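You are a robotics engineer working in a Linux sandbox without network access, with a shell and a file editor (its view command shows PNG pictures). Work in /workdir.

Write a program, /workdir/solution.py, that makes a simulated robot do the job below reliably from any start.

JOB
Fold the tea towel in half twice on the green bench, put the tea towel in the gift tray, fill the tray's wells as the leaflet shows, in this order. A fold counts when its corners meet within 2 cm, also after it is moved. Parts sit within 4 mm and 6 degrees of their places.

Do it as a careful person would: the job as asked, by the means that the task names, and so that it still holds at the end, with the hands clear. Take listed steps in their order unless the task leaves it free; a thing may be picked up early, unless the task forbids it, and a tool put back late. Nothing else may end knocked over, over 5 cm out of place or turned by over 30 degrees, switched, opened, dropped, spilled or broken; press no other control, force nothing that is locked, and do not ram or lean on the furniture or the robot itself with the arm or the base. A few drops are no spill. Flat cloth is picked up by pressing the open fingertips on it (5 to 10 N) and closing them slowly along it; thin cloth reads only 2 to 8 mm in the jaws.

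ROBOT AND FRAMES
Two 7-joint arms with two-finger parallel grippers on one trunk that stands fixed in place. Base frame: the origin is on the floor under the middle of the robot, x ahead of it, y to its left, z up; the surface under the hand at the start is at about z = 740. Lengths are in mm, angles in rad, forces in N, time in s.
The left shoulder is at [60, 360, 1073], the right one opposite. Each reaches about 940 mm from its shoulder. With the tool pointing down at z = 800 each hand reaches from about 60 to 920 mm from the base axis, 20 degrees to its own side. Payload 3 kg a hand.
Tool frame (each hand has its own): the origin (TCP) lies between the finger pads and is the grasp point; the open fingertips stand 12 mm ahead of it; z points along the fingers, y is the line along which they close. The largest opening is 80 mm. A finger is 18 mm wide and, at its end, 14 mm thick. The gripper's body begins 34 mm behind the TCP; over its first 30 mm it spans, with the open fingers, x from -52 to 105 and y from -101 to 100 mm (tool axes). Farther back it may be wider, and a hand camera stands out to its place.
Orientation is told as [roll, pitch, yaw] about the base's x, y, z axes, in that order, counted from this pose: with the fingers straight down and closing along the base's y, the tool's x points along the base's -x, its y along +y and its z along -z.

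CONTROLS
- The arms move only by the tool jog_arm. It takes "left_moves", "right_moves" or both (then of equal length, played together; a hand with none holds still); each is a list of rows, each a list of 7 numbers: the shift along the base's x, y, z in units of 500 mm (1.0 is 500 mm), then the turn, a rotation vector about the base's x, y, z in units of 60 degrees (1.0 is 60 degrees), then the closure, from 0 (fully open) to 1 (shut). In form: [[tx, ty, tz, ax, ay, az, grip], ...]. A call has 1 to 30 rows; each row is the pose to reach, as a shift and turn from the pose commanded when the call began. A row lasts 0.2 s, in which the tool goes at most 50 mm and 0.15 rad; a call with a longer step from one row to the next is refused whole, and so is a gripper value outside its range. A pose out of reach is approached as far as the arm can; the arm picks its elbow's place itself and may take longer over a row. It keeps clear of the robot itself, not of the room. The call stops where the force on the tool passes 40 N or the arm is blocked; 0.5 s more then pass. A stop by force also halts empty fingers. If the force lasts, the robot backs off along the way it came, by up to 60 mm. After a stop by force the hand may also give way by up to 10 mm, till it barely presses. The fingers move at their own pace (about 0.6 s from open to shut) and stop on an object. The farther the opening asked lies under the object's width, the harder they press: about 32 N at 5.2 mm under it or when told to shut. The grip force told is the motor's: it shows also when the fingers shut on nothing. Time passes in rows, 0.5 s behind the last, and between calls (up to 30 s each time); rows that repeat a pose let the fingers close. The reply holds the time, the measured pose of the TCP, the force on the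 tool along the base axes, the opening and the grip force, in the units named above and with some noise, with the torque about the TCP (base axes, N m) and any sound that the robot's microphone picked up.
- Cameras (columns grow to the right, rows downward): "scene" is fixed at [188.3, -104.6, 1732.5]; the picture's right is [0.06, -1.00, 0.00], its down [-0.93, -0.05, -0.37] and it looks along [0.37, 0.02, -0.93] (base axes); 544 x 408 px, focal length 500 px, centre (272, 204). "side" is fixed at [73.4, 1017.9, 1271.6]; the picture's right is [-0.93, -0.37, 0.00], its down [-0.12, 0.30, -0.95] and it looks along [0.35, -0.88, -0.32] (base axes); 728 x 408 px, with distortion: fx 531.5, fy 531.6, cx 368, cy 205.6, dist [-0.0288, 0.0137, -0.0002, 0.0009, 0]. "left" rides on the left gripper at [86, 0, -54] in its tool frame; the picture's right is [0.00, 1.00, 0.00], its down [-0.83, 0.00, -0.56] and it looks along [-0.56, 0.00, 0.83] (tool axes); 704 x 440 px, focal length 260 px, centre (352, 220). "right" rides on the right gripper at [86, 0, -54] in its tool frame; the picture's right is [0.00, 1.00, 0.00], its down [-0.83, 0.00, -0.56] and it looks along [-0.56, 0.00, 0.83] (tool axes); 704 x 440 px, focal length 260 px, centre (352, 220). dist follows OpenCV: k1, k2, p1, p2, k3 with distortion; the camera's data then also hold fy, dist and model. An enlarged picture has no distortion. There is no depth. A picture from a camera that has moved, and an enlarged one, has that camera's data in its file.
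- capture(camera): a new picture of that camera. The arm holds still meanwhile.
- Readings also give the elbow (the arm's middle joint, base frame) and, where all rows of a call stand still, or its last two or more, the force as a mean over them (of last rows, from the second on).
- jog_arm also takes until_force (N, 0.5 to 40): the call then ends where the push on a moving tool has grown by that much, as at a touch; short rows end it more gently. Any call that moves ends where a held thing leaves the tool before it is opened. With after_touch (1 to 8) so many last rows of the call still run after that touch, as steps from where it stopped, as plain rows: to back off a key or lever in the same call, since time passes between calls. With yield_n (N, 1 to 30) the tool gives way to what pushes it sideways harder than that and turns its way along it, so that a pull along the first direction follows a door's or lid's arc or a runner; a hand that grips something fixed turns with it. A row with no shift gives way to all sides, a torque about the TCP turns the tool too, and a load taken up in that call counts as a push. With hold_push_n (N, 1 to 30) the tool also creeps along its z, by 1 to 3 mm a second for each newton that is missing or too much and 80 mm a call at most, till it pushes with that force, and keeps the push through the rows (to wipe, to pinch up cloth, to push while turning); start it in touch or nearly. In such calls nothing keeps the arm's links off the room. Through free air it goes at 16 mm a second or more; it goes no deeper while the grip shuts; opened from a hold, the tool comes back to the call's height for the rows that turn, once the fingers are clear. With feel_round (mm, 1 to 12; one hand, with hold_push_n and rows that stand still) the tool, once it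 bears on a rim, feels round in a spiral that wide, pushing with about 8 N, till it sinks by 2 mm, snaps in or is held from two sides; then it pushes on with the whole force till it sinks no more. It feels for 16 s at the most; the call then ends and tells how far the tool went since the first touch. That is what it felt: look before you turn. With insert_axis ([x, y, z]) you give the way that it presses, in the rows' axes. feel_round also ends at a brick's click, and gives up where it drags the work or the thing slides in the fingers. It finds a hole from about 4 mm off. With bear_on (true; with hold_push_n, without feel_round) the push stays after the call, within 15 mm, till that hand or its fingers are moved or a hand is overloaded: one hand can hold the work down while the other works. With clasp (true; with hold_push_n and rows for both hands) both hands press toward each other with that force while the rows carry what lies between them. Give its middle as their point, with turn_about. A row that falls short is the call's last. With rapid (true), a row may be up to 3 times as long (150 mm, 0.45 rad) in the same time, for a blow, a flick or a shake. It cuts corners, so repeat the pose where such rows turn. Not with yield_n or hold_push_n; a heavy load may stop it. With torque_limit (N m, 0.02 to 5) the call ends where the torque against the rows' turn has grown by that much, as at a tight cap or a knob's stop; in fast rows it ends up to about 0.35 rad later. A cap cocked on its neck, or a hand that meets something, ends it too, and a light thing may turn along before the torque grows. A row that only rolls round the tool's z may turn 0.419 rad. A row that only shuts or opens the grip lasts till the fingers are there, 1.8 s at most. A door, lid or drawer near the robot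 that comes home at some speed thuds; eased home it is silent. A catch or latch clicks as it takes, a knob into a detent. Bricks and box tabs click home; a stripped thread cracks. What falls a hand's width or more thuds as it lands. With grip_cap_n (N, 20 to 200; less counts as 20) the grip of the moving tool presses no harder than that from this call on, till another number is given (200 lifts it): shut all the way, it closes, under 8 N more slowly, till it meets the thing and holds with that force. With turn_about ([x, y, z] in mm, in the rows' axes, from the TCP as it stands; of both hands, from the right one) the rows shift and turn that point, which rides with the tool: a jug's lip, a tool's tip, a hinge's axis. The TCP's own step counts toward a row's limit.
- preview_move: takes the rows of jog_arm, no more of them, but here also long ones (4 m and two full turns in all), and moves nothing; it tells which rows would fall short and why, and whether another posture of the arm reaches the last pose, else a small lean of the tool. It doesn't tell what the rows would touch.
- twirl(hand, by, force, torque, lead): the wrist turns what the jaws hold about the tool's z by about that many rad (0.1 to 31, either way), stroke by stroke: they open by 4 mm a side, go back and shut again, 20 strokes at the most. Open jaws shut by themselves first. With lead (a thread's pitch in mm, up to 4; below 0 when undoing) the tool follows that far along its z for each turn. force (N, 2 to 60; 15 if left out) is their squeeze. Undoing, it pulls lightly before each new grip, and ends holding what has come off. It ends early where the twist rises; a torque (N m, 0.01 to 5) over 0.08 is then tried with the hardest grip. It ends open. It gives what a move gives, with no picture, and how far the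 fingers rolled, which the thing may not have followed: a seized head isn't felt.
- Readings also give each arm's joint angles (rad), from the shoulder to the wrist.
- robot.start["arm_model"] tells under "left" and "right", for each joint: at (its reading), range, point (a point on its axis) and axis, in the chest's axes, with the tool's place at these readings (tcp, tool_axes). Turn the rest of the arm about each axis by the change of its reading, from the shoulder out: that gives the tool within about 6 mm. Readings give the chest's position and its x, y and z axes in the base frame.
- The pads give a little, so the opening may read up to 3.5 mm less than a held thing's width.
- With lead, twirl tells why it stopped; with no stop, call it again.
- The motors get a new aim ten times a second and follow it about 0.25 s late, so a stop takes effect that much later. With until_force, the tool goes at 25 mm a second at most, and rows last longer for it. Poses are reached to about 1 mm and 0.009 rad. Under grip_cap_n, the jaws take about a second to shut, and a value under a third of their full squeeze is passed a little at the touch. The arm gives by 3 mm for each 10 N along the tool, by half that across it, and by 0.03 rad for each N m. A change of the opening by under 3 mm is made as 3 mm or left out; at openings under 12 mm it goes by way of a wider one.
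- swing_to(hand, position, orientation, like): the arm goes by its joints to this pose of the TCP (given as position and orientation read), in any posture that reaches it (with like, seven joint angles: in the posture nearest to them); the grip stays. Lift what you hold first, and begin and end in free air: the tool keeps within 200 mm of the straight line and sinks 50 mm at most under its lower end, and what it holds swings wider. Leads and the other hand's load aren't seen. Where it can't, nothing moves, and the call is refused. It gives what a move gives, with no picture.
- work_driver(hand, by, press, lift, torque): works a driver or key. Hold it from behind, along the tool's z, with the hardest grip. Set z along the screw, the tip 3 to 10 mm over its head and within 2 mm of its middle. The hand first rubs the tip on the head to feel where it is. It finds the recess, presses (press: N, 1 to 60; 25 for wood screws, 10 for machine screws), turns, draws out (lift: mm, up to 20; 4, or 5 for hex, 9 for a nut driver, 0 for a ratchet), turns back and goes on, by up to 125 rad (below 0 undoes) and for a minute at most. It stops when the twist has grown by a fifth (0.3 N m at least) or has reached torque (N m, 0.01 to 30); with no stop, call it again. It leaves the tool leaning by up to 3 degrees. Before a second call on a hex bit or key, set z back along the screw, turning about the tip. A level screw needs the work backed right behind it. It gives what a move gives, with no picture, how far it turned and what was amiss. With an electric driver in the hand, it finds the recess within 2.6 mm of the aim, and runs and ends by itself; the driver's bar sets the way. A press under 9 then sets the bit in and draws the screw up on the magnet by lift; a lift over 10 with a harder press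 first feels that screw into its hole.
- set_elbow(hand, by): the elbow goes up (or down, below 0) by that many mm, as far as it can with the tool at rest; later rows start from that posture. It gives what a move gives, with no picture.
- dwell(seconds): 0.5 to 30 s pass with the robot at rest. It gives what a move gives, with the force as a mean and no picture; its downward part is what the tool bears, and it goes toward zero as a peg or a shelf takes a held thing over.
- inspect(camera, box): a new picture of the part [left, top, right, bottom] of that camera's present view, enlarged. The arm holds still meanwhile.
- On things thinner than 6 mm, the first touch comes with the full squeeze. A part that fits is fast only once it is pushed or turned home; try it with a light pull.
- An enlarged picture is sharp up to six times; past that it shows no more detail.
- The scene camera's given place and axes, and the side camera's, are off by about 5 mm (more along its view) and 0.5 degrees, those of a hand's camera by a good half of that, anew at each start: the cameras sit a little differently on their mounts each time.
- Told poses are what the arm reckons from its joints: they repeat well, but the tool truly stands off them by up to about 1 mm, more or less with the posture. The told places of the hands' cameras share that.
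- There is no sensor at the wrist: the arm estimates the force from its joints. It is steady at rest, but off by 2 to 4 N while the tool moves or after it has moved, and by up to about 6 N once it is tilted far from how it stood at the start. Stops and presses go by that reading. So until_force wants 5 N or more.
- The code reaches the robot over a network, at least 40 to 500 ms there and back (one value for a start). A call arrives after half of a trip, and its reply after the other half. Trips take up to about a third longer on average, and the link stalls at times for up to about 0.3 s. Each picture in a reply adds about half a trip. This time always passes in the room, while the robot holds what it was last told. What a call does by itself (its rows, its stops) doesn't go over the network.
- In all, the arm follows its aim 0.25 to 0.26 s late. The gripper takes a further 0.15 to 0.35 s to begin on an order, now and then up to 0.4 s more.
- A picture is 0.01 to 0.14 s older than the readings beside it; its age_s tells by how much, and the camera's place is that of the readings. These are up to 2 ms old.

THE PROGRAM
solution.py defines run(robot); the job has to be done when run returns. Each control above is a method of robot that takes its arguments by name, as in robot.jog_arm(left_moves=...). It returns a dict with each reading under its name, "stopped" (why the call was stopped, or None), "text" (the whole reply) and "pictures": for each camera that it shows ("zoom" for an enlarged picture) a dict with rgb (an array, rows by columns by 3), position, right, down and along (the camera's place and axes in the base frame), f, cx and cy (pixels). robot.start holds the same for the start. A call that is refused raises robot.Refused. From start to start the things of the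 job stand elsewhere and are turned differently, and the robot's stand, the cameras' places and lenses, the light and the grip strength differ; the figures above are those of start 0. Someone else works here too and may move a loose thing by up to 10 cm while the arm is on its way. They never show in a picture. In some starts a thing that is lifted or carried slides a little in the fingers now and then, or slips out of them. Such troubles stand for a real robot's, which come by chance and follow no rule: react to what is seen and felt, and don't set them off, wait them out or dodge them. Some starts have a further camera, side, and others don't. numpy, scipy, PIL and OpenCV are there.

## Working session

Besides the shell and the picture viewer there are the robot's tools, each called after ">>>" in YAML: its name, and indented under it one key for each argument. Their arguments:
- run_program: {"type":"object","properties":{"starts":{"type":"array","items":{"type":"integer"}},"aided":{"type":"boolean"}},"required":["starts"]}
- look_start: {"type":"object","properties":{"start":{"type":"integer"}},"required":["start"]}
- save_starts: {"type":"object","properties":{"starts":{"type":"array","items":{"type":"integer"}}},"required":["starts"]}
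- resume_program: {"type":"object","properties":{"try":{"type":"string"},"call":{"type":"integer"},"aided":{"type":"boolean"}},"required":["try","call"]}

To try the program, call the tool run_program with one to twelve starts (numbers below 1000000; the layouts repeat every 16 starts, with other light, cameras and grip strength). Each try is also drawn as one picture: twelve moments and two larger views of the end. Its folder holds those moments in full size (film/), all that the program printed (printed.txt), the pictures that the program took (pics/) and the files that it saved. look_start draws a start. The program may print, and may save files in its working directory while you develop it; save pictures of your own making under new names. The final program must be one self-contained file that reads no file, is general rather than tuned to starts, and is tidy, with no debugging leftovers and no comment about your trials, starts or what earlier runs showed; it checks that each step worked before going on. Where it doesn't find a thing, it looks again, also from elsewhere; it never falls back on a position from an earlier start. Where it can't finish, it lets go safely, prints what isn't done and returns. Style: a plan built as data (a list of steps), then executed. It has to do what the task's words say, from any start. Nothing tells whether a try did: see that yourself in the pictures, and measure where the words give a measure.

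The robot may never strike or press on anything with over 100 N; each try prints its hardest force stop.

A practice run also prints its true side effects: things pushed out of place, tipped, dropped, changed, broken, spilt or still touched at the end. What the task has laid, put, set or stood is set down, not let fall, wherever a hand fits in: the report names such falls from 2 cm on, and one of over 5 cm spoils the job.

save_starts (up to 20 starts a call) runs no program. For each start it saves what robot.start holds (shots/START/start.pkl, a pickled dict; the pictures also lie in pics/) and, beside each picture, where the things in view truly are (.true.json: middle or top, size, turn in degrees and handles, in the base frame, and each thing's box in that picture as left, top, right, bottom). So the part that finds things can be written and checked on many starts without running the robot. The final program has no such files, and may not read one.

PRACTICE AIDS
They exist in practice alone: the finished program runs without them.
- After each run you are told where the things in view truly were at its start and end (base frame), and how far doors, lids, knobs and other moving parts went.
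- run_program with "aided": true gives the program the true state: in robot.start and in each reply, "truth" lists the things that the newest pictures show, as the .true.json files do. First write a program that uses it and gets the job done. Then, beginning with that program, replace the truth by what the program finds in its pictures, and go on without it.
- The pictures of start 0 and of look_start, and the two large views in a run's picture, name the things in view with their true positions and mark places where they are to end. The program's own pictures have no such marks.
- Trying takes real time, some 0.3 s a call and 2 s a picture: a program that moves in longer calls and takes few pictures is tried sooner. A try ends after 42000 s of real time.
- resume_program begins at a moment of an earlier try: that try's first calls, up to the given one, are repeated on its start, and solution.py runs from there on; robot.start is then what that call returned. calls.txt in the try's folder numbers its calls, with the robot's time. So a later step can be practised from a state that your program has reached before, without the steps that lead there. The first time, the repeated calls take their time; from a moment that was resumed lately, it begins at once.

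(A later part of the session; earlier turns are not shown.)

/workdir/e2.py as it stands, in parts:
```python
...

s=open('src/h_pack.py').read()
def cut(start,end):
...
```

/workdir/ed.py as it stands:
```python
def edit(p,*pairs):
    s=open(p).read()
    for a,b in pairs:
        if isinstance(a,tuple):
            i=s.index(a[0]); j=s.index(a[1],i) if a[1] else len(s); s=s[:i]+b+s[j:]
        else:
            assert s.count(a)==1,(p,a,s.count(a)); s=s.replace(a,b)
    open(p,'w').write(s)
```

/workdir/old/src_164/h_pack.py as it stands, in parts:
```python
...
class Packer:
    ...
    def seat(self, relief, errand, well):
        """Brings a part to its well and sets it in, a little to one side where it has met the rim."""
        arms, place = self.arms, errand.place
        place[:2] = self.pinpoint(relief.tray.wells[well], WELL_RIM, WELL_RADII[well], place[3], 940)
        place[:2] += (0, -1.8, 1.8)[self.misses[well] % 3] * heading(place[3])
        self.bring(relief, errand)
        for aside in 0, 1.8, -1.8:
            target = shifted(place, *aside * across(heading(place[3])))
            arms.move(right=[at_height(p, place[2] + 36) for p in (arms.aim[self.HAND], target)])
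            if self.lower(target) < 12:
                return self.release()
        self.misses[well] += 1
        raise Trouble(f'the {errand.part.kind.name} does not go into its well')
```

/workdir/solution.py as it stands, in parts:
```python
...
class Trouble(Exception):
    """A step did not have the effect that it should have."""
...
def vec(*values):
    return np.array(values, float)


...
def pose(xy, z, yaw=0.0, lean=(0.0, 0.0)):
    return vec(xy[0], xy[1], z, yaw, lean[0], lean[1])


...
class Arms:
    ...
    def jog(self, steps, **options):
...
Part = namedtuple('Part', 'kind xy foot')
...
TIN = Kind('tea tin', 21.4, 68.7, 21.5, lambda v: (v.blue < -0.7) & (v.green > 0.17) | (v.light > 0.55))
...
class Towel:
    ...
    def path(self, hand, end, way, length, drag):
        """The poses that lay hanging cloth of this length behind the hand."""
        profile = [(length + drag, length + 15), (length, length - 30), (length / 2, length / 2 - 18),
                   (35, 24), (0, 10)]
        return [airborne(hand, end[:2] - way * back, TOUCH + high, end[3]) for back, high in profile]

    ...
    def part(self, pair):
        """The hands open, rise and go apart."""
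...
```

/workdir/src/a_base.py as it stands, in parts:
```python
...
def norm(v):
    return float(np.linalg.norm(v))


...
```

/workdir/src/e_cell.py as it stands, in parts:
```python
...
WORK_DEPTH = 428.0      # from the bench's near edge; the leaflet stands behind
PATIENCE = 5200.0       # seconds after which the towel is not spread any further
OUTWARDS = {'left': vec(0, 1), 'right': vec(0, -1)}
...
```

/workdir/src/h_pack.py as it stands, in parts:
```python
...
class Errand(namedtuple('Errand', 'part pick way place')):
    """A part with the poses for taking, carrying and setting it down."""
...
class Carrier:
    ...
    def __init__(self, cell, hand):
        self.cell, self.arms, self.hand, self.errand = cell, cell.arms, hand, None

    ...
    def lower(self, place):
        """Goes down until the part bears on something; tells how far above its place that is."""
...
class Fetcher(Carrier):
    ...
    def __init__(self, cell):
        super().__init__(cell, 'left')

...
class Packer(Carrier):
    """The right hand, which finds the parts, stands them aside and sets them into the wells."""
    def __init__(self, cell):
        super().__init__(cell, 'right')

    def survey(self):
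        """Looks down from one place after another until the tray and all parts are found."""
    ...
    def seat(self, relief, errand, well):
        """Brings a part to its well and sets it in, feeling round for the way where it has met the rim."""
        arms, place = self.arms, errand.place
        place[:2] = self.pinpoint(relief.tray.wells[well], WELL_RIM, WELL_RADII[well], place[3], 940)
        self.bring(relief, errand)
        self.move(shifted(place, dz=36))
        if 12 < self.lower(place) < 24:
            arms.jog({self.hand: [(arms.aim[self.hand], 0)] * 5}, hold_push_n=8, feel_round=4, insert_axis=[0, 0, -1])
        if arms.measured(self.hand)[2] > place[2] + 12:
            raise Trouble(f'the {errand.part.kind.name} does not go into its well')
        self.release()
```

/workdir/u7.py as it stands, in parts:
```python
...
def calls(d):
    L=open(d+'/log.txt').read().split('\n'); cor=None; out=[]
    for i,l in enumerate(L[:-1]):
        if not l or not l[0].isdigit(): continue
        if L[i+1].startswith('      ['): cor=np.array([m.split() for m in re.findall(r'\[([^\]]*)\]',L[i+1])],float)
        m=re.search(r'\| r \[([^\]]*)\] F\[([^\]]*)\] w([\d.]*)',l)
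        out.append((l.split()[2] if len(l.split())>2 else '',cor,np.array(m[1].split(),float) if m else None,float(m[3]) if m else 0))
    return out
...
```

View /workdir/v/a.png

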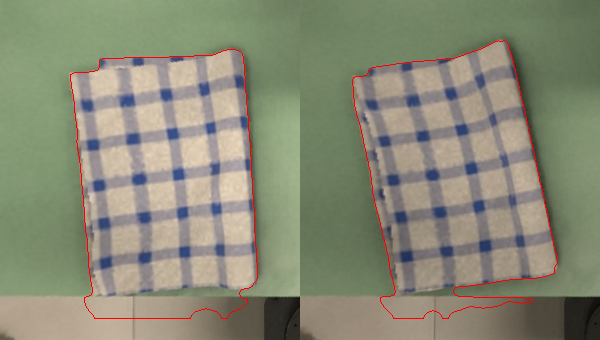

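>>> run_program:
  starts: [231,232,233,234,235,236,237,238,239,240,241,242]

```text
start 231: the program ran to its end; ended at 2233 s after 901 calls; force stops 4, the hardest at 71 N; side effects: none; picture: runs/171_start231/film.png
truly, at the start (base frame, mm): tea towel middle [551.0, 345.0, 758.0], its own corners [[474.0, 295.0, 741.0], [547.0, 245.0, 741.0], [571.0, 462.0, 741.0], [491.0, 441.0, 748.0]], 27% lying open; green bench top [645.0, 100.0, 740.0], turned 90.0 degrees; gift tray top [450.0, -143.0, 744.0], turned 90.0 degrees; copper cup middle [656.0, -19.0, 770.0], turned 32.0 degrees; copper cup middle [499.0, 68.0, 770.0], turned -149.0 degrees; tea tin middle [680.0, -127.0, 775.0], turned 78.0 degrees; pocket flask middle [647.0, -230.0, 820.0], turned -120.0 degrees; gift tray middle [450.0, -180.0, 757.0], turned -90.0 degrees; large mug box middle [940.0, -340.0, 840.0], turned -88.0 degrees; gift leaflet middle [871.0, 71.0, 873.0], turned -81.0 degrees; large mug box middle [940.0, -450.0, 840.0], turned -91.0 degrees
truly, at the end (base frame, mm): tea towel middle [446.0, -156.0, 750.0], its own corners [[340.0, -88.0, 756.0], [336.0, -90.0, 745.0], [337.0, -85.0, 747.0], [340.0, -82.0, 748.0]], 25% lying open; green bench top [645.0, 100.0, 740.0], turned 90.0 degrees; gift tray top [450.0, -144.0, 744.0], turned 90.0 degrees; copper cup middle [415.0, -284.0, 774.0], turned 32.0 degrees; copper cup middle [349.0, -283.0, 774.0], turned -149.0 degrees; tea tin middle [485.0, -283.0, 779.0], turned 79.0 degrees; pocket flask middle [552.0, -284.0, 824.0], turned -123.0 degrees; gift tray middle [450.0, -181.0, 757.0], turned -90.0 degrees
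Could not put the towel in the tray: after the move to the tray the top layer is creased.
The job is done.

start 232: the program ran to its end; ended at 2063 s after 841 calls; force stops 0; side effects: none; picture: runs/171_start232/film.png
truly, at the start (base frame, mm): tea towel middle [589.0, 253.0, 759.0], its own corners [[551.0, 177.0, 741.0], [627.0, 156.0, 741.0], [574.0, 331.0, 741.0], [508.0, 360.0, 741.0]], 26% lying open; green bench top [745.0, 0.0, 740.0], turned 90.0 degrees; gift tray top [550.0, -243.0, 744.0], turned 90.0 degrees; copper cup middle [661.0, -60.0, 770.0], turned 137.0 degrees; copper cup middle [758.0, -225.0, 770.0], turned -139.0 degrees; tea tin middle [805.0, -10.0, 775.0], turned 116.0 degrees; pocket flask middle [778.0, -418.0, 820.0], turned 134.0 degrees; gift tray middle [550.0, -280.0, 757.0], turned -90.0 degrees
truly, at the end (base frame, mm): tea towel middle [553.0, -247.0, 750.0], its own corners [[449.0, -175.0, 752.0], [445.0, -178.0, 745.0], [442.0, -174.0, 746.0], [451.0, -167.0, 763.0]], 26% lying open; green bench top [745.0, 0.0, 740.0], turned 90.0 degrees; gift tray top [550.0, -243.0, 744.0], turned 90.0 degrees; copper cup middle [517.0, -381.0, 774.0], turned 138.0 degrees; copper cup middle [448.0, -381.0, 774.0], turned -141.0 degrees; tea tin middle [584.0, -381.0, 779.0], turned 123.0 degrees; pocket flask middle [652.0, -382.0, 824.0], turned 131.0 degrees; gift tray middle [550.0, -280.0, 757.0], turned -90.0 degrees
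Could not fold the towel in half again: the fingers have not got both layers of the side.
Could not put the towel in the tray: after the move to the tray the corners do not meet.
The job is done.

start 233: the program ran to its end; ended at 5251 s after 2036 calls; force stops 0; side effects: none; picture: runs/171_start233/film.png
truly, at the start (base frame, mm): tea towel middle [618.0, 42.0, 757.0], its own corners [[529.0, 1.0, 741.0], [578.0, -73.0, 741.0], [661.0, 151.0, 741.0], [642.0, 190.0, 741.0]], 26% lying open; green bench top [795.0, -100.0, 740.0], turned 90.0 degrees; gift tray top [600.0, -343.0, 744.0], turned 90.0 degrees; copper cup middle [803.0, -203.0, 770.0], turned -45.0 degrees; copper cup middle [733.0, -113.0, 770.0], turned -43.0 degrees; tea tin middle [883.0, -505.0, 775.0], turned 59.0 degrees; pocket flask middle [805.0, -440.0, 820.0], turned 115.0 degrees
truly, at the end (base frame, mm): tea towel middle [660.0, 202.0, 743.0], its own corners [[814.0, 434.0, 750.0], [519.0, 355.0, 755.0], [515.0, -19.0, 750.0], [809.0, -4.0, 747.0]], 87% lying open; green bench top [795.0, -100.0, 740.0], turned 90.0 degrees; gift tray top [600.0, -343.0, 744.0], turned 90.0 degrees; copper cup middle [695.0, -671.0, 770.0], turned -44.0 degrees; copper cup middle [545.0, -596.0, 770.0], turned -43.0 degrees; tea tin middle [604.0, -671.0, 775.0], turned 79.0 degrees; pocket flask middle [485.0, -671.0, 820.0], turned 114.0 degrees; gift tray middle [600.0, -380.0, 757.0], turned -90.0 degrees
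Could not put the towel in the tray: after the move to the tray the corners do not meet.
Could not put the towel in the tray: after the move to the tray the corners do not meet.
Could not put the towel in the tray: after the move to the tray the top layer is creased.
While spreading the towel: no corner of the towel is where it should lie.
Could not put the towel in the tray: after the move to the tray the corners do not meet.
Could not fold the towel in half again: the fingers have not got both layers of the side.
Could not put the towel in the tray: the towel lies over the tray's wall.
Could not spread the towel: the towel does not come to lie flat.
Could not spread the towel: the towel does not come to lie flat.
Could not spread the towel: the towel does not come to lie flat.
Could not spread the towel: the towel does not come to lie flat.
Not done: spread the towel; fold the towel in half; fold the towel in half again; find the tray again; put the towel in the tray; stand the pocket flask in well 1; stand the tea tin in well 2; stand the copper cup in well 3; stand the copper cup in well 4; take the hands clear

start 234: the program ran to its end; ended at 5263 s after 2040 calls; force stops 15, the hardest at 78 N; side effects: none; picture: runs/171_start234/film.png
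truly, at the start (base frame, mm): tea towel middle [442.0, 311.0, 760.0], its own corners [[369.0, 253.0, 741.0], [430.0, 189.0, 743.0], [471.0, 426.0, 741.0], [377.0, 399.0, 741.0]], 25% lying open; green bench top [645.0, 100.0, 740.0], turned 90.0 degrees; gift tray top [450.0, -143.0, 744.0], turned 90.0 degrees; copper cup middle [710.0, -24.0, 770.0], turned 68.0 degrees; copper cup middle [703.0, -132.0, 770.0], turned 119.0 degrees; tea tin middle [498.0, 55.0, 775.0], turned 158.0 degrees; pocket flask middle [541.0, 152.0, 820.0], turned -77.0 degrees; gift tray middle [450.0, -180.0, 757.0], turned -90.0 degrees; gift leaflet middle [871.0, 0.0, 873.0], turned -91.0 degrees; large mug box middle [940.0, -340.0, 840.0], turned -88.0 degrees; large mug box middle [940.0, -450.0, 840.0], turned -91.0 degrees
truly, at the end (base frame, mm): tea towel middle [449.0, -153.0, 756.0], its own corners [[352.0, -110.0, 745.0], [343.0, -82.0, 746.0], [336.0, -97.0, 745.0], [363.0, -111.0, 745.0]], 23% lying open; green bench top [645.0, 100.0, 740.0], turned 90.0 degrees; gift tray top [450.0, -143.0, 744.0], turned 90.0 degrees; copper cup middle [376.0, -463.0, 770.0], turned 69.0 degrees; copper cup middle [703.0, -132.0, 770.0], turned 119.0 degrees; tea tin middle [469.0, -462.0, 775.0], turned 141.0 degrees; pocket flask middle [555.0, -463.0, 820.0], turned -79.0 degrees; gift tray middle [450.0, -180.0, 757.0], turned -90.0 degrees
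Could not put the towel in the tray: after the move to the tray the corners do not meet.
Could not fold the towel in half again: the fingers have not got both layers of the side.
Could not put the towel in the tray: after the move to the tray the corners do not meet.
While spreading the towel: the towel has slipped out of the right hand.
Could not spread the towel: the towel does not come to lie flat.
Could not fold the towel in half again: the fingers have not got both layers of the side.
Could not put the towel in the tray: after the move to the tray the corners do not meet.
Could not spread the towel: the towel does not come to lie flat.
Could not spread the towel: the towel does not come to lie flat.
Could not spread the towel: the towel does not come to lie flat.
Not done: spread the towel; fold the towel in half; fold the towel in half again; find the tray again; put the towel in the tray; stand the pocket flask in well 1; stand the tea tin in well 2; stand the copper cup in well 3; stand the copper cup in well 4; take the hands clear

start 235: the program ran to its end; ended at 5364 s after 2009 calls; force stops 0; side effects: none; picture: runs/171_start235/film.png
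truly, at the start (base frame, mm): tea towel middle [606.0, 225.0, 758.0], its own corners [[545.0, 158.0, 741.0], [632.0, 135.0, 741.0], [597.0, 332.0, 741.0], [502.0, 306.0, 742.0]], 28% lying open; green bench top [795.0, -50.0, 740.0], turned 90.0 degrees; gift tray top [600.0, -293.0, 744.0], turned 90.0 degrees; copper cup middle [757.0, -24.0, 770.0], turned 55.0 degrees; copper cup middle [896.0, -395.0, 770.0], turned 104.0 degrees; tea tin middle [797.0, -207.0, 775.0], turned 108.0 degrees; pocket flask middle [798.0, -325.0, 820.0], turned 95.0 degrees; gift tray middle [600.0, -330.0, 757.0], turned -90.0 degrees
truly, at the end (base frame, mm): tea towel middle [594.0, -305.0, 751.0], its own corners [[475.0, -260.0, 750.0], [483.0, -256.0, 751.0], [480.0, -272.0, 761.0], [477.0, -264.0, 745.0]], 24% lying open; green bench top [795.0, -50.0, 740.0], turned 90.0 degrees; gift tray top [600.0, -293.0, 744.0], turned 90.0 degrees; copper cup middle [566.0, -433.0, 774.0], turned 49.0 degrees; copper cup middle [499.0, -432.0, 774.0], turned 104.0 degrees; tea tin middle [634.0, -432.0, 779.0], turned 107.0 degrees; pocket flask middle [702.0, -432.0, 824.0], turned 92.0 degrees; gift tray middle [600.0, -330.0, 757.0], turned -90.0 degrees
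Could not fold the towel in half again: the fingers have not got both layers of the side.
While spreading the towel: the towel has slipped out of the left hand.
Could not fold the towel in half again: the fingers have not got both layers of the side.
Could not fold the towel in half again: the fingers have not got both layers of the side.
Could not put the towel in the tray: after the move to the tray the corners do not meet.
Could not fold the towel in half again: the fingers have not got both layers of the side.
While spreading the towel: the towel has slipped out of the right hand.
Could not fold the towel in half again: the fingers have not got both layers of the side.
Could not fold the towel in half again: after the second fold a corner stands 18 mm high.
The job is done.

start 236: the program ran to its end; ended at 5799 s after 2409 calls; force stops 25, the hardest at 88 N; side effects: none; picture: runs/171_start236/film.png
truly, at the start (base frame, mm): tea towel middle [414.0, 227.0, 755.0], its own corners [[376.0, 155.0, 741.0], [448.0, 113.0, 745.0], [374.0, 339.0, 741.0], [305.0, 349.0, 741.0]], 30% lying open; green bench top [645.0, 0.0, 740.0], turned 90.0 degrees; gift tray top [450.0, -243.0, 744.0], turned 90.0 degrees; copper cup middle [716.0, -53.0, 770.0], turned -96.0 degrees; copper cup middle [708.0, -138.0, 770.0], turned 49.0 degrees; tea tin middle [730.0, -265.0, 775.0], turned 8.0 degrees; pocket flask middle [619.0, -82.0, 820.0], turned 153.0 degrees; gift tray middle [450.0, -280.0, 757.0], turned -90.0 degrees; gift leaflet middle [900.0, -51.0, 873.0], turned -90.0 degrees
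truly, at the end (base frame, mm): tea towel middle [476.0, -256.0, 750.0], its own corners [[355.0, -199.0, 747.0], [363.0, -207.0, 764.0], [363.0, -216.0, 759.0], [357.0, -199.0, 745.0]], 25% lying open; green bench top [645.0, 0.0, 740.0], turned 90.0 degrees; gift tray top [485.0, -253.0, 744.0], turned 95.0 degrees; copper cup middle [674.0, -574.0, 770.0], turned -95.0 degrees; copper cup middle [464.0, -575.0, 770.0], turned 31.0 degrees; tea tin middle [540.0, -384.0, 787.0], turned 91.0 degrees; pocket flask middle [600.0, -381.0, 824.0], turned 157.0 degrees; gift tray middle [489.0, -289.0, 757.0], turned -85.0 degrees
Could not fold the towel in half again: the fingers have not got both layers of the side.
Could not fold the towel in half again: the fingers have not got both layers of the side.
While spreading the towel: the towel is not between the fingers.
Could not fold the towel in half again: the fingers have not got both layers of the side.
While spreading the towel: the towel has slipped out of the right hand.
Could not fold the towel in half again: the fingers have not got both layers of the side.
Could not fold the towel in half again: the fingers have not got both layers of the side.
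Could not put the towel in the tray: after the move to the tray the corners do not meet.
Could not stand the tea tin in well 2: the right hand stayed 201 mm short: out of reach.
Could not stand the tea tin in well 2: no tea tin stands on the bench.
Could not stand the tea tin in well 2: no tea tin stands on the bench.
Could not stand the tea tin in well 2: no tea tin stands on the bench.
Could not stand the tea tin in well 2: no tea tin stands on the bench.
Could not stand the tea tin in well 2: no tea tin stands on the bench.
Not done: stand the tea tin in well 2; stand the copper cup in well 3; stand the copper cup in well 4; take the hands clear

start 237: the program ran to its end; ended at 3601 s after 1433 calls; force stops 3, the hardest at 57 N; side effects: none; picture: runs/171_start237/film.png
truly, at the start (base frame, mm): tea towel middle [535.0, 164.0, 758.0], its own corners [[487.0, 84.0, 741.0], [578.0, 65.0, 742.0], [505.0, 246.0, 741.0], [397.0, 157.0, 743.0]], 27% lying open; green bench top [695.0, -50.0, 740.0], turned 90.0 degrees; gift tray top [500.0, -293.0, 744.0], turned 90.0 degrees; copper cup middle [558.0, -52.0, 770.0], turned 6.0 degrees; copper cup middle [664.0, -107.0, 770.0], turned -70.0 degrees; tea tin middle [743.0, -363.0, 775.0], turned -110.0 degrees; pocket flask middle [721.0, -209.0, 820.0], turned -83.0 degrees; gift tray middle [500.0, -330.0, 757.0], turned -90.0 degrees
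truly, at the end (base frame, mm): tea towel middle [496.0, -300.0, 749.0], its own corners [[383.0, -233.0, 749.0], [389.0, -234.0, 760.0], [393.0, -244.0, 763.0], [384.0, -232.0, 745.0]], 25% lying open; green bench top [695.0, -50.0, 740.0], turned 90.0 degrees; gift tray top [501.0, -293.0, 744.0], turned 90.0 degrees; copper cup middle [400.0, -432.0, 774.0], turned 3.0 degrees; copper cup middle [467.0, -433.0, 774.0], turned -74.0 degrees; tea tin middle [535.0, -432.0, 779.0], turned -113.0 degrees; pocket flask middle [603.0, -431.0, 824.0], turned -80.0 degrees; gift tray middle [501.0, -330.0, 757.0], turned -90.0 degrees
Could not fold the towel in half again: after the second fold the top layer is creased.
Could not fold the towel in half again: the fingers have not got both layers of the side.
Could not put the towel in the tray: after the move to the tray the corners do not meet.
Could not fold the towel in half again: the fingers have not got both layers of the side.
The job is done.

start 238: the program ran to its end; ended at 2228 s after 878 calls; force stops 0; side effects: none; picture: runs/171_start238/film.png
truly, at the start (base frame, mm): tea towel middle [537.0, 359.0, 759.0], its own corners [[463.0, 284.0, 741.0], [571.0, 268.0, 741.0], [516.0, 459.0, 744.0], [419.0, 413.0, 741.0]], 31% lying open; green bench top [745.0, 100.0, 740.0], turned 90.0 degrees; gift tray top [550.0, -143.0, 744.0], turned 90.0 degrees; copper cup middle [614.0, 73.0, 770.0], turned -106.0 degrees; copper cup middle [794.0, 39.0, 770.0], turned -26.0 degrees; tea tin middle [756.0, -54.0, 775.0], turned 26.0 degrees; pocket flask middle [774.0, -317.0, 820.0], turned 109.0 degrees; gift tray middle [550.0, -180.0, 757.0], turned -90.0 degrees
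truly, at the end (base frame, mm): tea towel middle [556.0, -146.0, 750.0], its own corners [[455.0, -63.0, 750.0], [454.0, -61.0, 756.0], [452.0, -62.0, 757.0], [456.0, -67.0, 747.0]], 25% lying open; green bench top [745.0, 100.0, 740.0], turned 90.0 degrees; gift tray top [550.0, -143.0, 744.0], turned 90.0 degrees; copper cup middle [449.0, -282.0, 774.0], turned -108.0 degrees; copper cup middle [517.0, -282.0, 774.0], turned -53.0 degrees; tea tin middle [585.0, -283.0, 779.0], turned 23.0 degrees; pocket flask middle [653.0, -281.0, 824.0], turned 108.0 degrees; gift tray middle [550.0, -180.0, 757.0], turned -90.0 degrees
Could not stand the parts clear of the folding place: the copper cup is not between the fingers.
Could not put the towel in the tray: after the move to the tray the corners do not meet.
Could not fold the towel in half again: the fingers have not got both layers of the side.
The job is done.

start 239: the program ran to its end; ended at 2290 s after 900 calls; force stops 3, the hardest at 56 N; side effects: none; picture: runs/171_start239/film.png
truly, at the start (base frame, mm): tea towel middle [606.0, 340.0, 758.0], its own corners [[534.0, 270.0, 741.0], [620.0, 225.0, 742.0], [624.0, 464.0, 741.0], [575.0, 510.0, 741.0]], 26% lying open; green bench top [695.0, 100.0, 740.0], turned 90.0 degrees; gift tray top [500.0, -143.0, 744.0], turned 90.0 degrees; copper cup middle [704.0, -73.0, 770.0], turned -81.0 degrees; copper cup middle [662.0, 34.0, 770.0], turned -51.0 degrees; tea tin middle [755.0, -294.0, 775.0], turned 1.0 degrees; pocket flask middle [725.0, -217.0, 820.0], turned -85.0 degrees; gift tray middle [500.0, -180.0, 757.0], turned -90.0 degrees; large mug box middle [990.0, -340.0, 840.0], turned -88.0 degrees; gift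 leaflet middle [943.0, -47.0, 873.0], turned -91.0 degrees; large mug box middle [990.0, -450.0, 840.0], turned -91.0 degrees
truly, at the end (base frame, mm): tea towel middle [493.0, -155.0, 749.0], its own corners [[378.0, -99.0, 746.0], [388.0, -89.0, 755.0], [380.0, -85.0, 759.0], [382.0, -98.0, 745.0]], 25% lying open; green bench top [695.0, 100.0, 740.0], turned 90.0 degrees; gift tray top [500.0, -143.0, 744.0], turned 90.0 degrees; copper cup middle [467.0, -282.0, 774.0], turned -81.0 degrees; copper cup middle [399.0, -281.0, 774.0], turned -54.0 degrees; tea tin middle [535.0, -281.0, 779.0], turned 23.0 degrees; pocket flask middle [603.0, -282.0, 824.0], turned -84.0 degrees; gift tray middle [500.0, -180.0, 757.0], turned -90.0 degrees
While spreading the towel: no corner of the towel is where it should lie.
While spreading the towel: no corner of the towel is where it should lie.
While spreading the towel: the right hand stayed 17 mm short: None.
Could not stand the tea tin in well 2: the right hand stayed 219 mm short: out of reach.
The job is done.

start 240: the program ran to its end; ended at 1657 s after 758 calls; force stops 0; side effects: none; picture: runs/171_start240/film.png
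truly, at the start (base frame, mm): tea towel middle [498.0, 166.0, 758.0], its own corners [[425.0, 120.0, 741.0], [477.0, 52.0, 741.0], [504.0, 241.0, 741.0], [437.0, 270.0, 742.0]], 26% lying open; green bench top [695.0, -50.0, 740.0], turned 90.0 degrees; gift tray top [500.0, -293.0, 744.0], turned 90.0 degrees; copper cup middle [760.0, -293.0, 770.0], turned -135.0 degrees; copper cup middle [707.0, -94.0, 770.0], turned 84.0 degrees; tea tin middle [729.0, -210.0, 775.0], turned -135.0 degrees; pocket flask middle [740.0, -417.0, 820.0], turned -178.0 degrees; gift tray middle [500.0, -330.0, 757.0], turned -90.0 degrees
truly, at the end (base frame, mm): tea towel middle [526.0, -307.0, 749.0], its own corners [[404.0, -250.0, 747.0], [413.0, -252.0, 762.0], [415.0, -260.0, 755.0], [403.0, -252.0, 746.0]], 26% lying open; green bench top [695.0, -50.0, 740.0], turned 90.0 degrees; gift tray top [531.0, -302.0, 744.0], turned 95.0 degrees; copper cup middle [760.0, -293.0, 770.0], turned -135.0 degrees; copper cup middle [606.0, -615.0, 770.0], turned 82.0 degrees; tea tin middle [582.0, -434.0, 787.0], turned -88.0 degrees; pocket flask middle [645.0, -433.0, 824.0], turned -167.0 degrees; gift tray middle [534.0, -339.0, 757.0], turned -85.0 degrees
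Could not put the towel in the tray: after the move to the tray the top layer is creased.
Could not stand the tea tin in well 2: something is no longer where it was seen.
Could not stand the tea tin in well 2: something is no longer where it was seen.
Could not stand the tea tin in well 2: something is no longer where it was seen.
Could not stand the tea tin in well 2: something is no longer where it was seen.
Could not stand the tea tin in well 2: something is no longer where it was seen.
Could not stand the tea tin in well 2: something is no longer where it was seen.
Not done: stand the tea tin in well 2; stand the copper cup in well 3; stand the copper cup in well 4; take the hands clear

start 241: the program ran to its end; ended at 2007 s after 709 calls; force stops 1, the hardest at 40 N; side effects: none; picture: runs/171_start241/film.png
truly, at the start (base frame, mm): tea towel middle [582.0, 227.0, 761.0], its own corners [[524.0, 174.0, 741.0], [620.0, 85.0, 760.0], [581.0, 300.0, 741.0], [516.0, 327.0, 741.0]], 23% lying open; green bench top [695.0, 50.0, 740.0], turned 90.0 degrees; gift tray top [500.0, -193.0, 744.0], turned 90.0 degrees; copper cup middle [716.0, -289.0, 770.0], turned -160.0 degrees; copper cup middle [691.0, -25.0, 770.0], turned 61.0 degrees; tea tin middle [722.0, -112.0, 775.0], turned 131.0 degrees; pocket flask middle [613.0, 61.0, 820.0], turned 61.0 degrees; gift tray middle [500.0, -230.0, 757.0], turned -90.0 degrees
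truly, at the end (base frame, mm): tea towel middle [499.0, -198.0, 750.0], its own corners [[392.0, -124.0, 746.0], [398.0, -113.0, 755.0], [393.0, -124.0, 750.0], [394.0, -126.0, 745.0]], 25% lying open; green bench top [695.0, 50.0, 740.0], turned 90.0 degrees; gift tray top [500.0, -193.0, 744.0], turned 90.0 degrees; copper cup middle [399.0, -331.0, 774.0], turned -155.0 degrees; copper cup middle [467.0, -332.0, 774.0], turned 59.0 degrees; tea tin middle [535.0, -332.0, 779.0], turned 131.0 degrees; pocket flask middle [602.0, -332.0, 824.0], turned 61.0 degrees; gift tray middle [500.0, -230.0, 757.0], turned -90.0 degrees
Could not fold the towel in half again: the fingers have not got both layers of the side.
The job is done.

start 242: the program ran to its end; ended at 967 s after 421 calls; force stops 0; side effects: none; picture: runs/171_start242/film.png
truly, at the start (base frame, mm): tea towel middle [666.0, 248.0, 759.0], its own corners [[600.0, 189.0, 741.0], [662.0, 140.0, 741.0], [646.0, 372.0, 741.0], [665.0, 402.0, 741.0]], 25% lying open; green bench top [795.0, 50.0, 740.0], turned 90.0 degrees; gift tray top [600.0, -193.0, 744.0], turned 90.0 degrees; copper cup middle [806.0, -86.0, 770.0], turned -12.0 degrees; copper cup middle [777.0, 85.0, 770.0], turned -46.0 degrees; tea tin middle [791.0, -182.0, 775.0], turned -96.0 degrees; pocket flask middle [907.0, -266.0, 820.0], turned -160.0 degrees; gift tray middle [600.0, -230.0, 757.0], turned -90.0 degrees
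truly, at the end (base frame, mm): tea towel middle [600.0, -201.0, 750.0], its own corners [[494.0, -129.0, 757.0], [494.0, -128.0, 745.0], [494.0, -125.0, 748.0], [496.0, -127.0, 758.0]], 25% lying open; green bench top [795.0, 50.0, 740.0], turned 90.0 degrees; gift tray top [601.0, -193.0, 744.0], turned 90.0 degrees; copper cup middle [567.0, -332.0, 774.0], turned -12.0 degrees; copper cup middle [500.0, -333.0, 774.0], turned -47.0 degrees; tea tin middle [635.0, -332.0, 779.0], turned -96.0 degrees; pocket flask middle [703.0, -332.0, 824.0], turned -165.0 degrees; gift tray middle [601.0, -230.0, 757.0], turned -90.0 degrees
The job is done.
```

```bash
cd /workdir; python3 - <<'E'
import numpy as np
C={231:[[340,-88,756],[336,-90,745],[337,-85,747],[340,-82,748]],232:[[449,-175,752],[445,-178,745],[442,-174,746],[451,-167,763]],235:[[475,-260,750],[483,-256,751],[480,-272,761],[477,-264,745]],236:[[355,-199,747],[363,-207,764],[363,-216,759],[357,-199,745]],237:[[383,-233,749],[389,-234,760],[393,-244,763],[384,-232,745]],238:[[455,-63,750],[454,-61,756],[452,-62,757],[456,-67,747]],239:[[378,-99,746],[388,-89,755],[380,-85,759],[382,-98,745]],240:[[404,-250,747],[413,-252,762],[415,-260,755],[403,-252,746]],241:[[392,-124,746],[398,-113,755],[393,-124,750],[394,-126,745]],242:[[494,-129,757],[494,-128,745],[494,-125,748],[496,-127,758]]}
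for s,q in C.items():
    q=np.array(q,float); d=q[:,None]-q; print(s,np.linalg.norm(d,axis=-1).max().round(1),np.linalg.norm(d[...,:2],axis=-1).max().round(1),end=' | ')
import cv2,glob,json
ims=[]
for s in 240,239:
    f=sorted(glob.glob(f'runs/171_start{s}/pics/*_right.png'),key=lambda s:int(s.split('/')[-1].split('_')[0]))
    P=[(x,json.load(open(x[:-4]+'.json'))['position']) for x in f]
    k=[i for i,(x,p) in enumerate(P) if p[2]<870 and p[1]<0][-1]
    print('\n',s,[(x.split('/')[-1].split('_')[0],np.round(p).astype(int).tolist()) for x,p in P[k+5:k+17]])
    for i in 6,7,9,13,14,16:
        im=cv2.resize(cv2.imread(P[k+i][0]),(469,293)); cv2.putText(im,f"{s} {P[k+i][0].split('/')[-1]}",(3,14),0,.5,(0,255,255)); ims.append(im)
cv2.imwrite('v/a.png',np.vstack([np.hstack(ims[i:i+3]) for i in range(0,12,3)]))
E
```

```text
231 11.9 8.9 | 232 21.9 12.5 | 235 19.1 16.3 | 236 22.8 18.8 | 237 23.4 15.0 | 238 11.9 6.4 | 239 19.2 14.1 | 240 18.9 14.9 | 241 16.9 13.6 | 242 13.2 4.0 | 
 240 [('544', [731, -542, 1179]), ('547', [514, -427, 991]), ('550', [312, -609, 1042]), ('563', [518, -551, 1180]), ('566', [524, -298, 1183]), ('568', [734, -79, 1183]), ('570', [734, -299, 1183]), ('572', [731, -542, 1182]), ('575', [447, -433, 994]), ('577', [431, -621, 952]), ('593', [519, -551, 1182]), ('595', [524, -299, 1184])]

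 239 [('852', [730, -374, 1180]), ('855', [514, -285, 990]), ('857', [395, -472, 1039]), ('870', [519, -374, 1183]), ('872', [519, -151, 1184]), ('874', [729, 67, 1183]), ('876', [729, -151, 1184]), ('878', [729, -373, 1184]), ('881', [445, -276, 994]), ('883', [307, -465, 953]), ('903', [520, -374, 1183]), ('905', [521, -150, 1183])]
```

View /workdir/v/a.png

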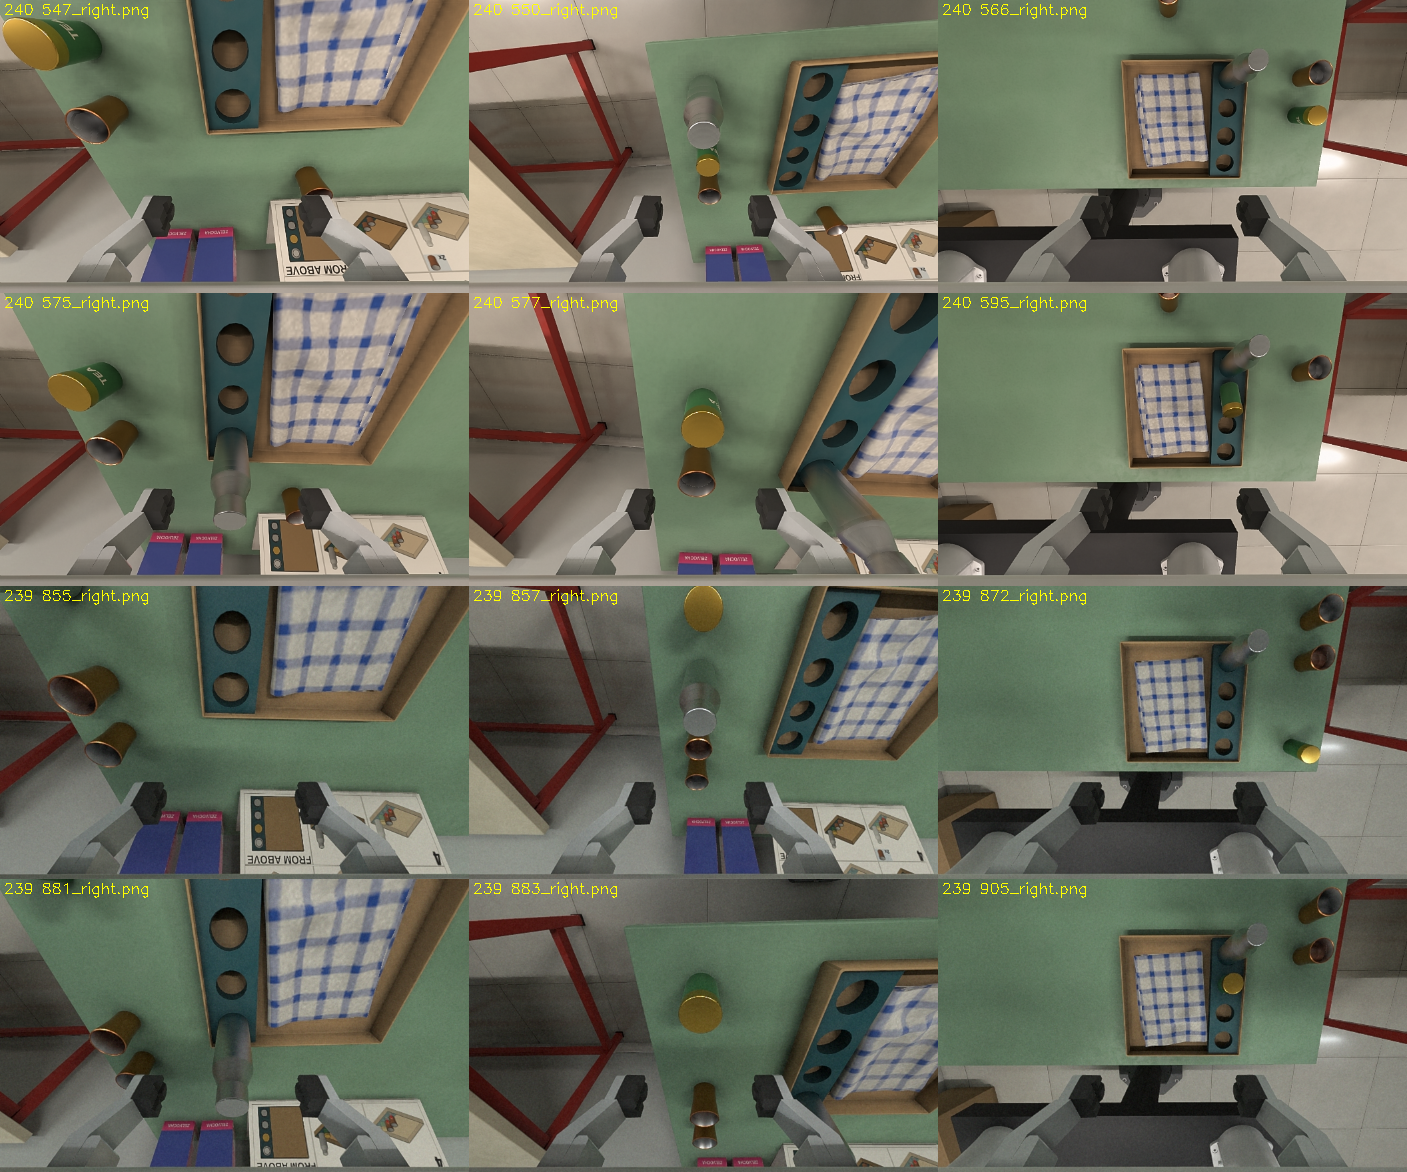

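```bash
cd /workdir; sed -i 's/PATIENCE = 5200.0/PATIENCE = 9000.0/' src/e_cell.py; cat src/[a-y]_*.py > solution.py; python3 -m py_compile solution.py; diff runs/171_start242/solution.py solution.py; python3 - <<'E'
import glob
for s,p in (240,577),(239,883):
    f=sorted(int(x.split('/')[-1].split('_')[0]) for x in glob.glob(f'runs/171_start{s}/pics/*.png')); f=[n for n in f if n]
    L=[l.split() for l in open(f'runs/171_start{s}/calls.txt')]; c=[i for i,l in enumerate(L) if l[-1]=='capture']; i=c[f.index(p)]
    print(s,' '.join(f"{b[-1][:3]}{float(b[1])-float(a[1]):.1f}" for a,b in zip(L[i:i+20],L[i+1:i+21])))
E
```

```text
675c675
< PATIENCE = 5200.0       # seconds after which the towel is not spread any further
---
> PATIENCE = 9000.0       # seconds after which the towel is not spread any further
240 jog1.8 jog2.0 jog1.8 jog3.6 jog0.7 jog1.7 jog1.1 jog17.2 jog1.5 jog1.2 jog1.3 jog1.6 jog5.5 jog1.4 cap0.0 jog2.5 cap0.0 jog2.8 cap0.1 jog2.4
239 jog2.6 jog2.1 jog1.9 jog4.1 jog0.9 jog3.0 jog1.3 jog1.3 jog1.5 jog1.7 jog1.4 jog1.8 jog0.9 jog0.9 swi5.1 jog1.7 jog5.1 jog2.3 cap0.2 jog2.7
```

```bash
cd /workdir; timeout 20 python3 - <<'E'
import glob
for d in sorted(glob.glob('runs/16[79]_*')+glob.glob('runs/171_*')):
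    P=open(d+'/printed.txt').read()
    if 'job is done' not in P and 'tea tin in well 2:' not in P: continue
    L=[l.split() for l in open(d+'/calls.txt')]; c=[i for i,l in enumerate(L) if l[-1]=='capture']; out=[]
    for a,b,e in zip(c,c[1:],c[2:]):
        if b-a<=3 and e-b>=12 and b>len(L)-330:
            T=[float(y[1])-float(x[1]) for x,y in zip(L[b:b+9],L[b+1:b+10])]
            if 1.5<T[1]<2.6 and 1.3<T[2]<2.3 and T[3]>2.4 and T[4]<1.4: out.append('/'.join(f'{t:.1f}' for t in T[5:9]))
    print(d[5:].replace('_start',':'),' '.join(out))
E
timeout 10 grep -h -E "^## .* lower (tea|pocket|copper)" runs/1[0-6]*/log.txt | awk '$7>3{print $5,$7}' | sort | uniq -c | head -20; timeout 10 grep -H -E "fill_well>seat t=" runs/1[0-6]*/log.txt | grep -i -E "felt|feel|sank|sunk" | cut -c1-260 | head -8
```

```text
167:208 3.0/1.2/1.3/0.8 2.9/1.1/1.2/1.3 2.9/1.3/1.2/1.4
167:209 3.0/1.1/1.2/0.8 2.9/1.0/1.2/1.6 2.9/1.0/1.2/1.4
167:211 3.1/1.4/1.3/1.2 3.1/1.2/1.4/1.5 3.1/1.4/1.4/1.6 3.1/1.4/1.4/1.5
167:214 1.7/1.4/1.6/1.6 3.2/1.4/1.4/1.1 3.0/1.5/1.4/1.5 3.1/1.5/1.4/1.6 3.1/1.4/1.4/1.7
167:215 2.8/1.2/1.1/0.8 2.8/1.2/1.1/1.8 2.9/1.0/1.1/1.4 2.9/0.9/1.2/1.5
167:216 3.0/1.2/1.1/0.8 3.0/1.1/1.2/1.1 2.9/1.1/1.2/1.4
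167:217 3.2/1.2/1.3/0.9 1.8/1.3/5.2/1.3 3.0/1.3/1.3/1.5 2.9/1.3/1.3/1.4
167:218 1.6/1.5/1.4/1.0 3.2/1.2/1.4/1.0 3.1/1.3/1.6/2.2 3.1/1.4/1.3/1.6
169:213 3.2/1.3/1.3/0.9 2.0/2.4/1.3/1.4 3.1/1.1/1.3/1.7 3.0/1.4/1.3/1.5
169:220 3.1/1.2/1.3/0.9 3.0/1.7/1.5/1.2 3.0/1.5/1.2/1.5 2.9/1.3/1.2/1.5
169:221 3.2/1.3/1.4/0.9 3.1/1.4/1.3/1.6 3.1/1.3/1.4/1.5 3.1/1.4/1.4/1.5
169:222 3.2/1.6/1.6/1.1 3.3/1.5/1.5/1.5 3.3/1.4/1.6/1.7 3.2/1.5/1.5/1.9
169:223 2.9/1.2/1.2/0.9 2.9/1.2/1.2/1.4 3.0/1.2/1.2/1.4 2.9/1.2/1.2/1.4
169:224 3.1/1.5/1.4/1.0 1.9/1.4/9.4/1.3 3.1/1.5/1.4/1.7
169:225 2.9/1.2/1.2/0.8 2.9/1.2/1.2/1.3 2.9/1.0/1.2/1.4
169:227 3.0/1.1/1.2/0.7 2.9/1.1/1.2/1.3 2.9/1.1/1.2/1.4 3.0/0.9/1.2/1.3
171:231 3.1/1.2/1.3/0.8 2.9/1.1/1.5/2.0 2.1/1.1/5.0/1.2 3.0/1.2/1.3/1.5
171:232 2.9/1.1/1.2/1.5 2.9/1.3/1.2/1.4
171:235 3.2/1.3/1.4/0.9 3.1/1.3/1.4/1.3 3.0/1.4/1.3/1.5 3.1/1.1/1.3/1.6
171:236 3.0/1.2/1.1/0.8 1.8/1.1/17.6/1.0
171:237 3.0/1.2/1.2/0.8 2.9/1.3/1.2/2.1 3.0/1.3/1.2/1.5 3.0/1.2/1.2/1.4
171:238 3.2/1.3/1.3/1.0 3.1/1.3/1.3/1.4 3.1/1.3/1.4/1.5 3.1/1.4/1.3/1.6
171:239 3.1/1.3/1.3/1.0 3.0/1.3/1.3/1.5 3.0/1.3/1.3/1.5 3.0/1.3/1.3/1.5
171:240 2.9/1.1/1.2/0.7 1.7/1.1/17.2/1.5
171:241 3.4/1.6/1.6/1.1 3.3/1.5/1.7/2.2 3.3/1.6/1.6/1.8
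171:242 3.1/1.2/1.3/0.9 1.9/2.3/1.1/1.2 3.0/1.2/1.3/1.4 3.0/1.3/1.3/1.5
      1 copper 10.8
      2 copper 16.5
      1 copper 16.7
      2 copper 16.8
      2 copper 17.0
      1 copper 17.1
      2 copper 17.3
      3 copper 17.4
      4 copper 17.5
      4 copper 17.7
      1 copper 17.8
      1 copper 17.9
      3 copper 18.0
      1 copper 19.0
      1 copper 21.5
      1 copper 28.4
      1 copper 3.2
      1 copper 3.4
      1 copper 4.4
      2 copper 5.8
runs/107_start61/log.txt:345 jog_arm fill_well>seat t=839 stopped in row 3 (right hand): it sank and bears again, or is held from two sides; the commanded pose is now the measured one | l [379 661 1079] F[-0 0 0] w79.6 J-0.5,-0.3,-0.2,-0.1,-0.7 | r [533 -431 8
runs/107_start63/log.txt:548 jog_arm fill_well>seat t=1261 stopped in row 3 (right hand): it sank and bears again, or is held from two sides; the commanded pose is now the measured one | l [380 660 1080] F[1 1 -0] w80.1 J-0.7,-0.3,-0.0,-0.0,-0.7 | r [400 -282 
runs/165_start161/log.txt:323 jog_arm fill_well>seat t=728 stopped in row 5 (right hand): it sank and bears again, or is held from two sides; the commanded pose is now the measured one | l [378 661 1079] F[1 -1 -0] w80.1 J-0.8,-0.3,0.0,0.0,-0.8 | r [537 -327 8
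```

```bash
cd /workdir; cat > /tmp/e.py <<'E'
import sys; sys.path.insert(0,'/workdir')
from ed import edit
edit('src/h_pack.py',
("        super().__init__(cell, 'right')\n","        super().__init__(cell, 'right')\n        self.misses = Counter()     # how often a part has not gone into each well\n"),
("sets it in, feeling round for the way where it has met the rim.","sets it in; on the rim it feels round, with the tin only as a last resort."),
("        if 12 < self.lower(place) < 24:\n","        if 12 < self.lower(place) < 24 and (errand.part.kind is not TIN or self.misses[well] >= 3):\n"),
("            raise Trouble(f'the {errand.part.kind.name} does not go","            self.misses[well] += 1\n            raise Trouble(f'the {errand.part.kind.name} does not go"))
E
python3 /tmp/e.py; cat src/[a-y]_*.py > solution.py; diff runs/171_start242/solution.py solution.py; timeout 20 python3 - <<'E'
from unittest.mock import MagicMock
import solution as S
for kind,well in (S.TIN,1),(S.CUP,2):
    cell=MagicMock(); k=S.Packer(cell); k.pinpoint=lambda *a:S.vec(500,-400); k.bring=k.move=k.release=lambda *a,**b:None; out=[]
    for short in 17,17,17,17,0:
        k.lower=lambda p:short; cell.arms.measured=lambda h:S.pose((500,-400),800+short); cell.arms.jog.reset_mock()
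        try: k.seat(MagicMock(),S.Errand(S.Part(kind,None,740),None,None,S.pose((500,-400),800)),well); r='seated'
        except S.Trouble: r='retry'
        out.append((r,'felt' if cell.arms.jog.called else '-'))
    print(kind.name,out)
E
```

```text
675c675
< PATIENCE = 5200.0       # seconds after which the towel is not spread any further
---
> PATIENCE = 9000.0       # seconds after which the towel is not spread any further
1637a1638
>         self.misses = Counter()     # how often a part has not gone into each well
1694c1695
<         """Brings a part to its well and sets it in, feeling round for the way where it has met the rim."""
---
>         """Brings a part to its well and sets it in; on the rim it feels round, with the tin only as a last resort."""
1699c1700
<         if 12 < self.lower(place) < 24:
---
>         if 12 < self.lower(place) < 24 and (errand.part.kind is not TIN or self.misses[well] >= 3):
1701a1703
>             self.misses[well] += 1
tea tin [('retry', '-'), ('retry', '-'), ('retry', '-'), ('retry', 'felt'), ('seated', '-')]
copper cup [('retry', 'felt'), ('retry', 'felt'), ('retry', 'felt'), ('retry', 'felt'), ('seated', '-')]
```

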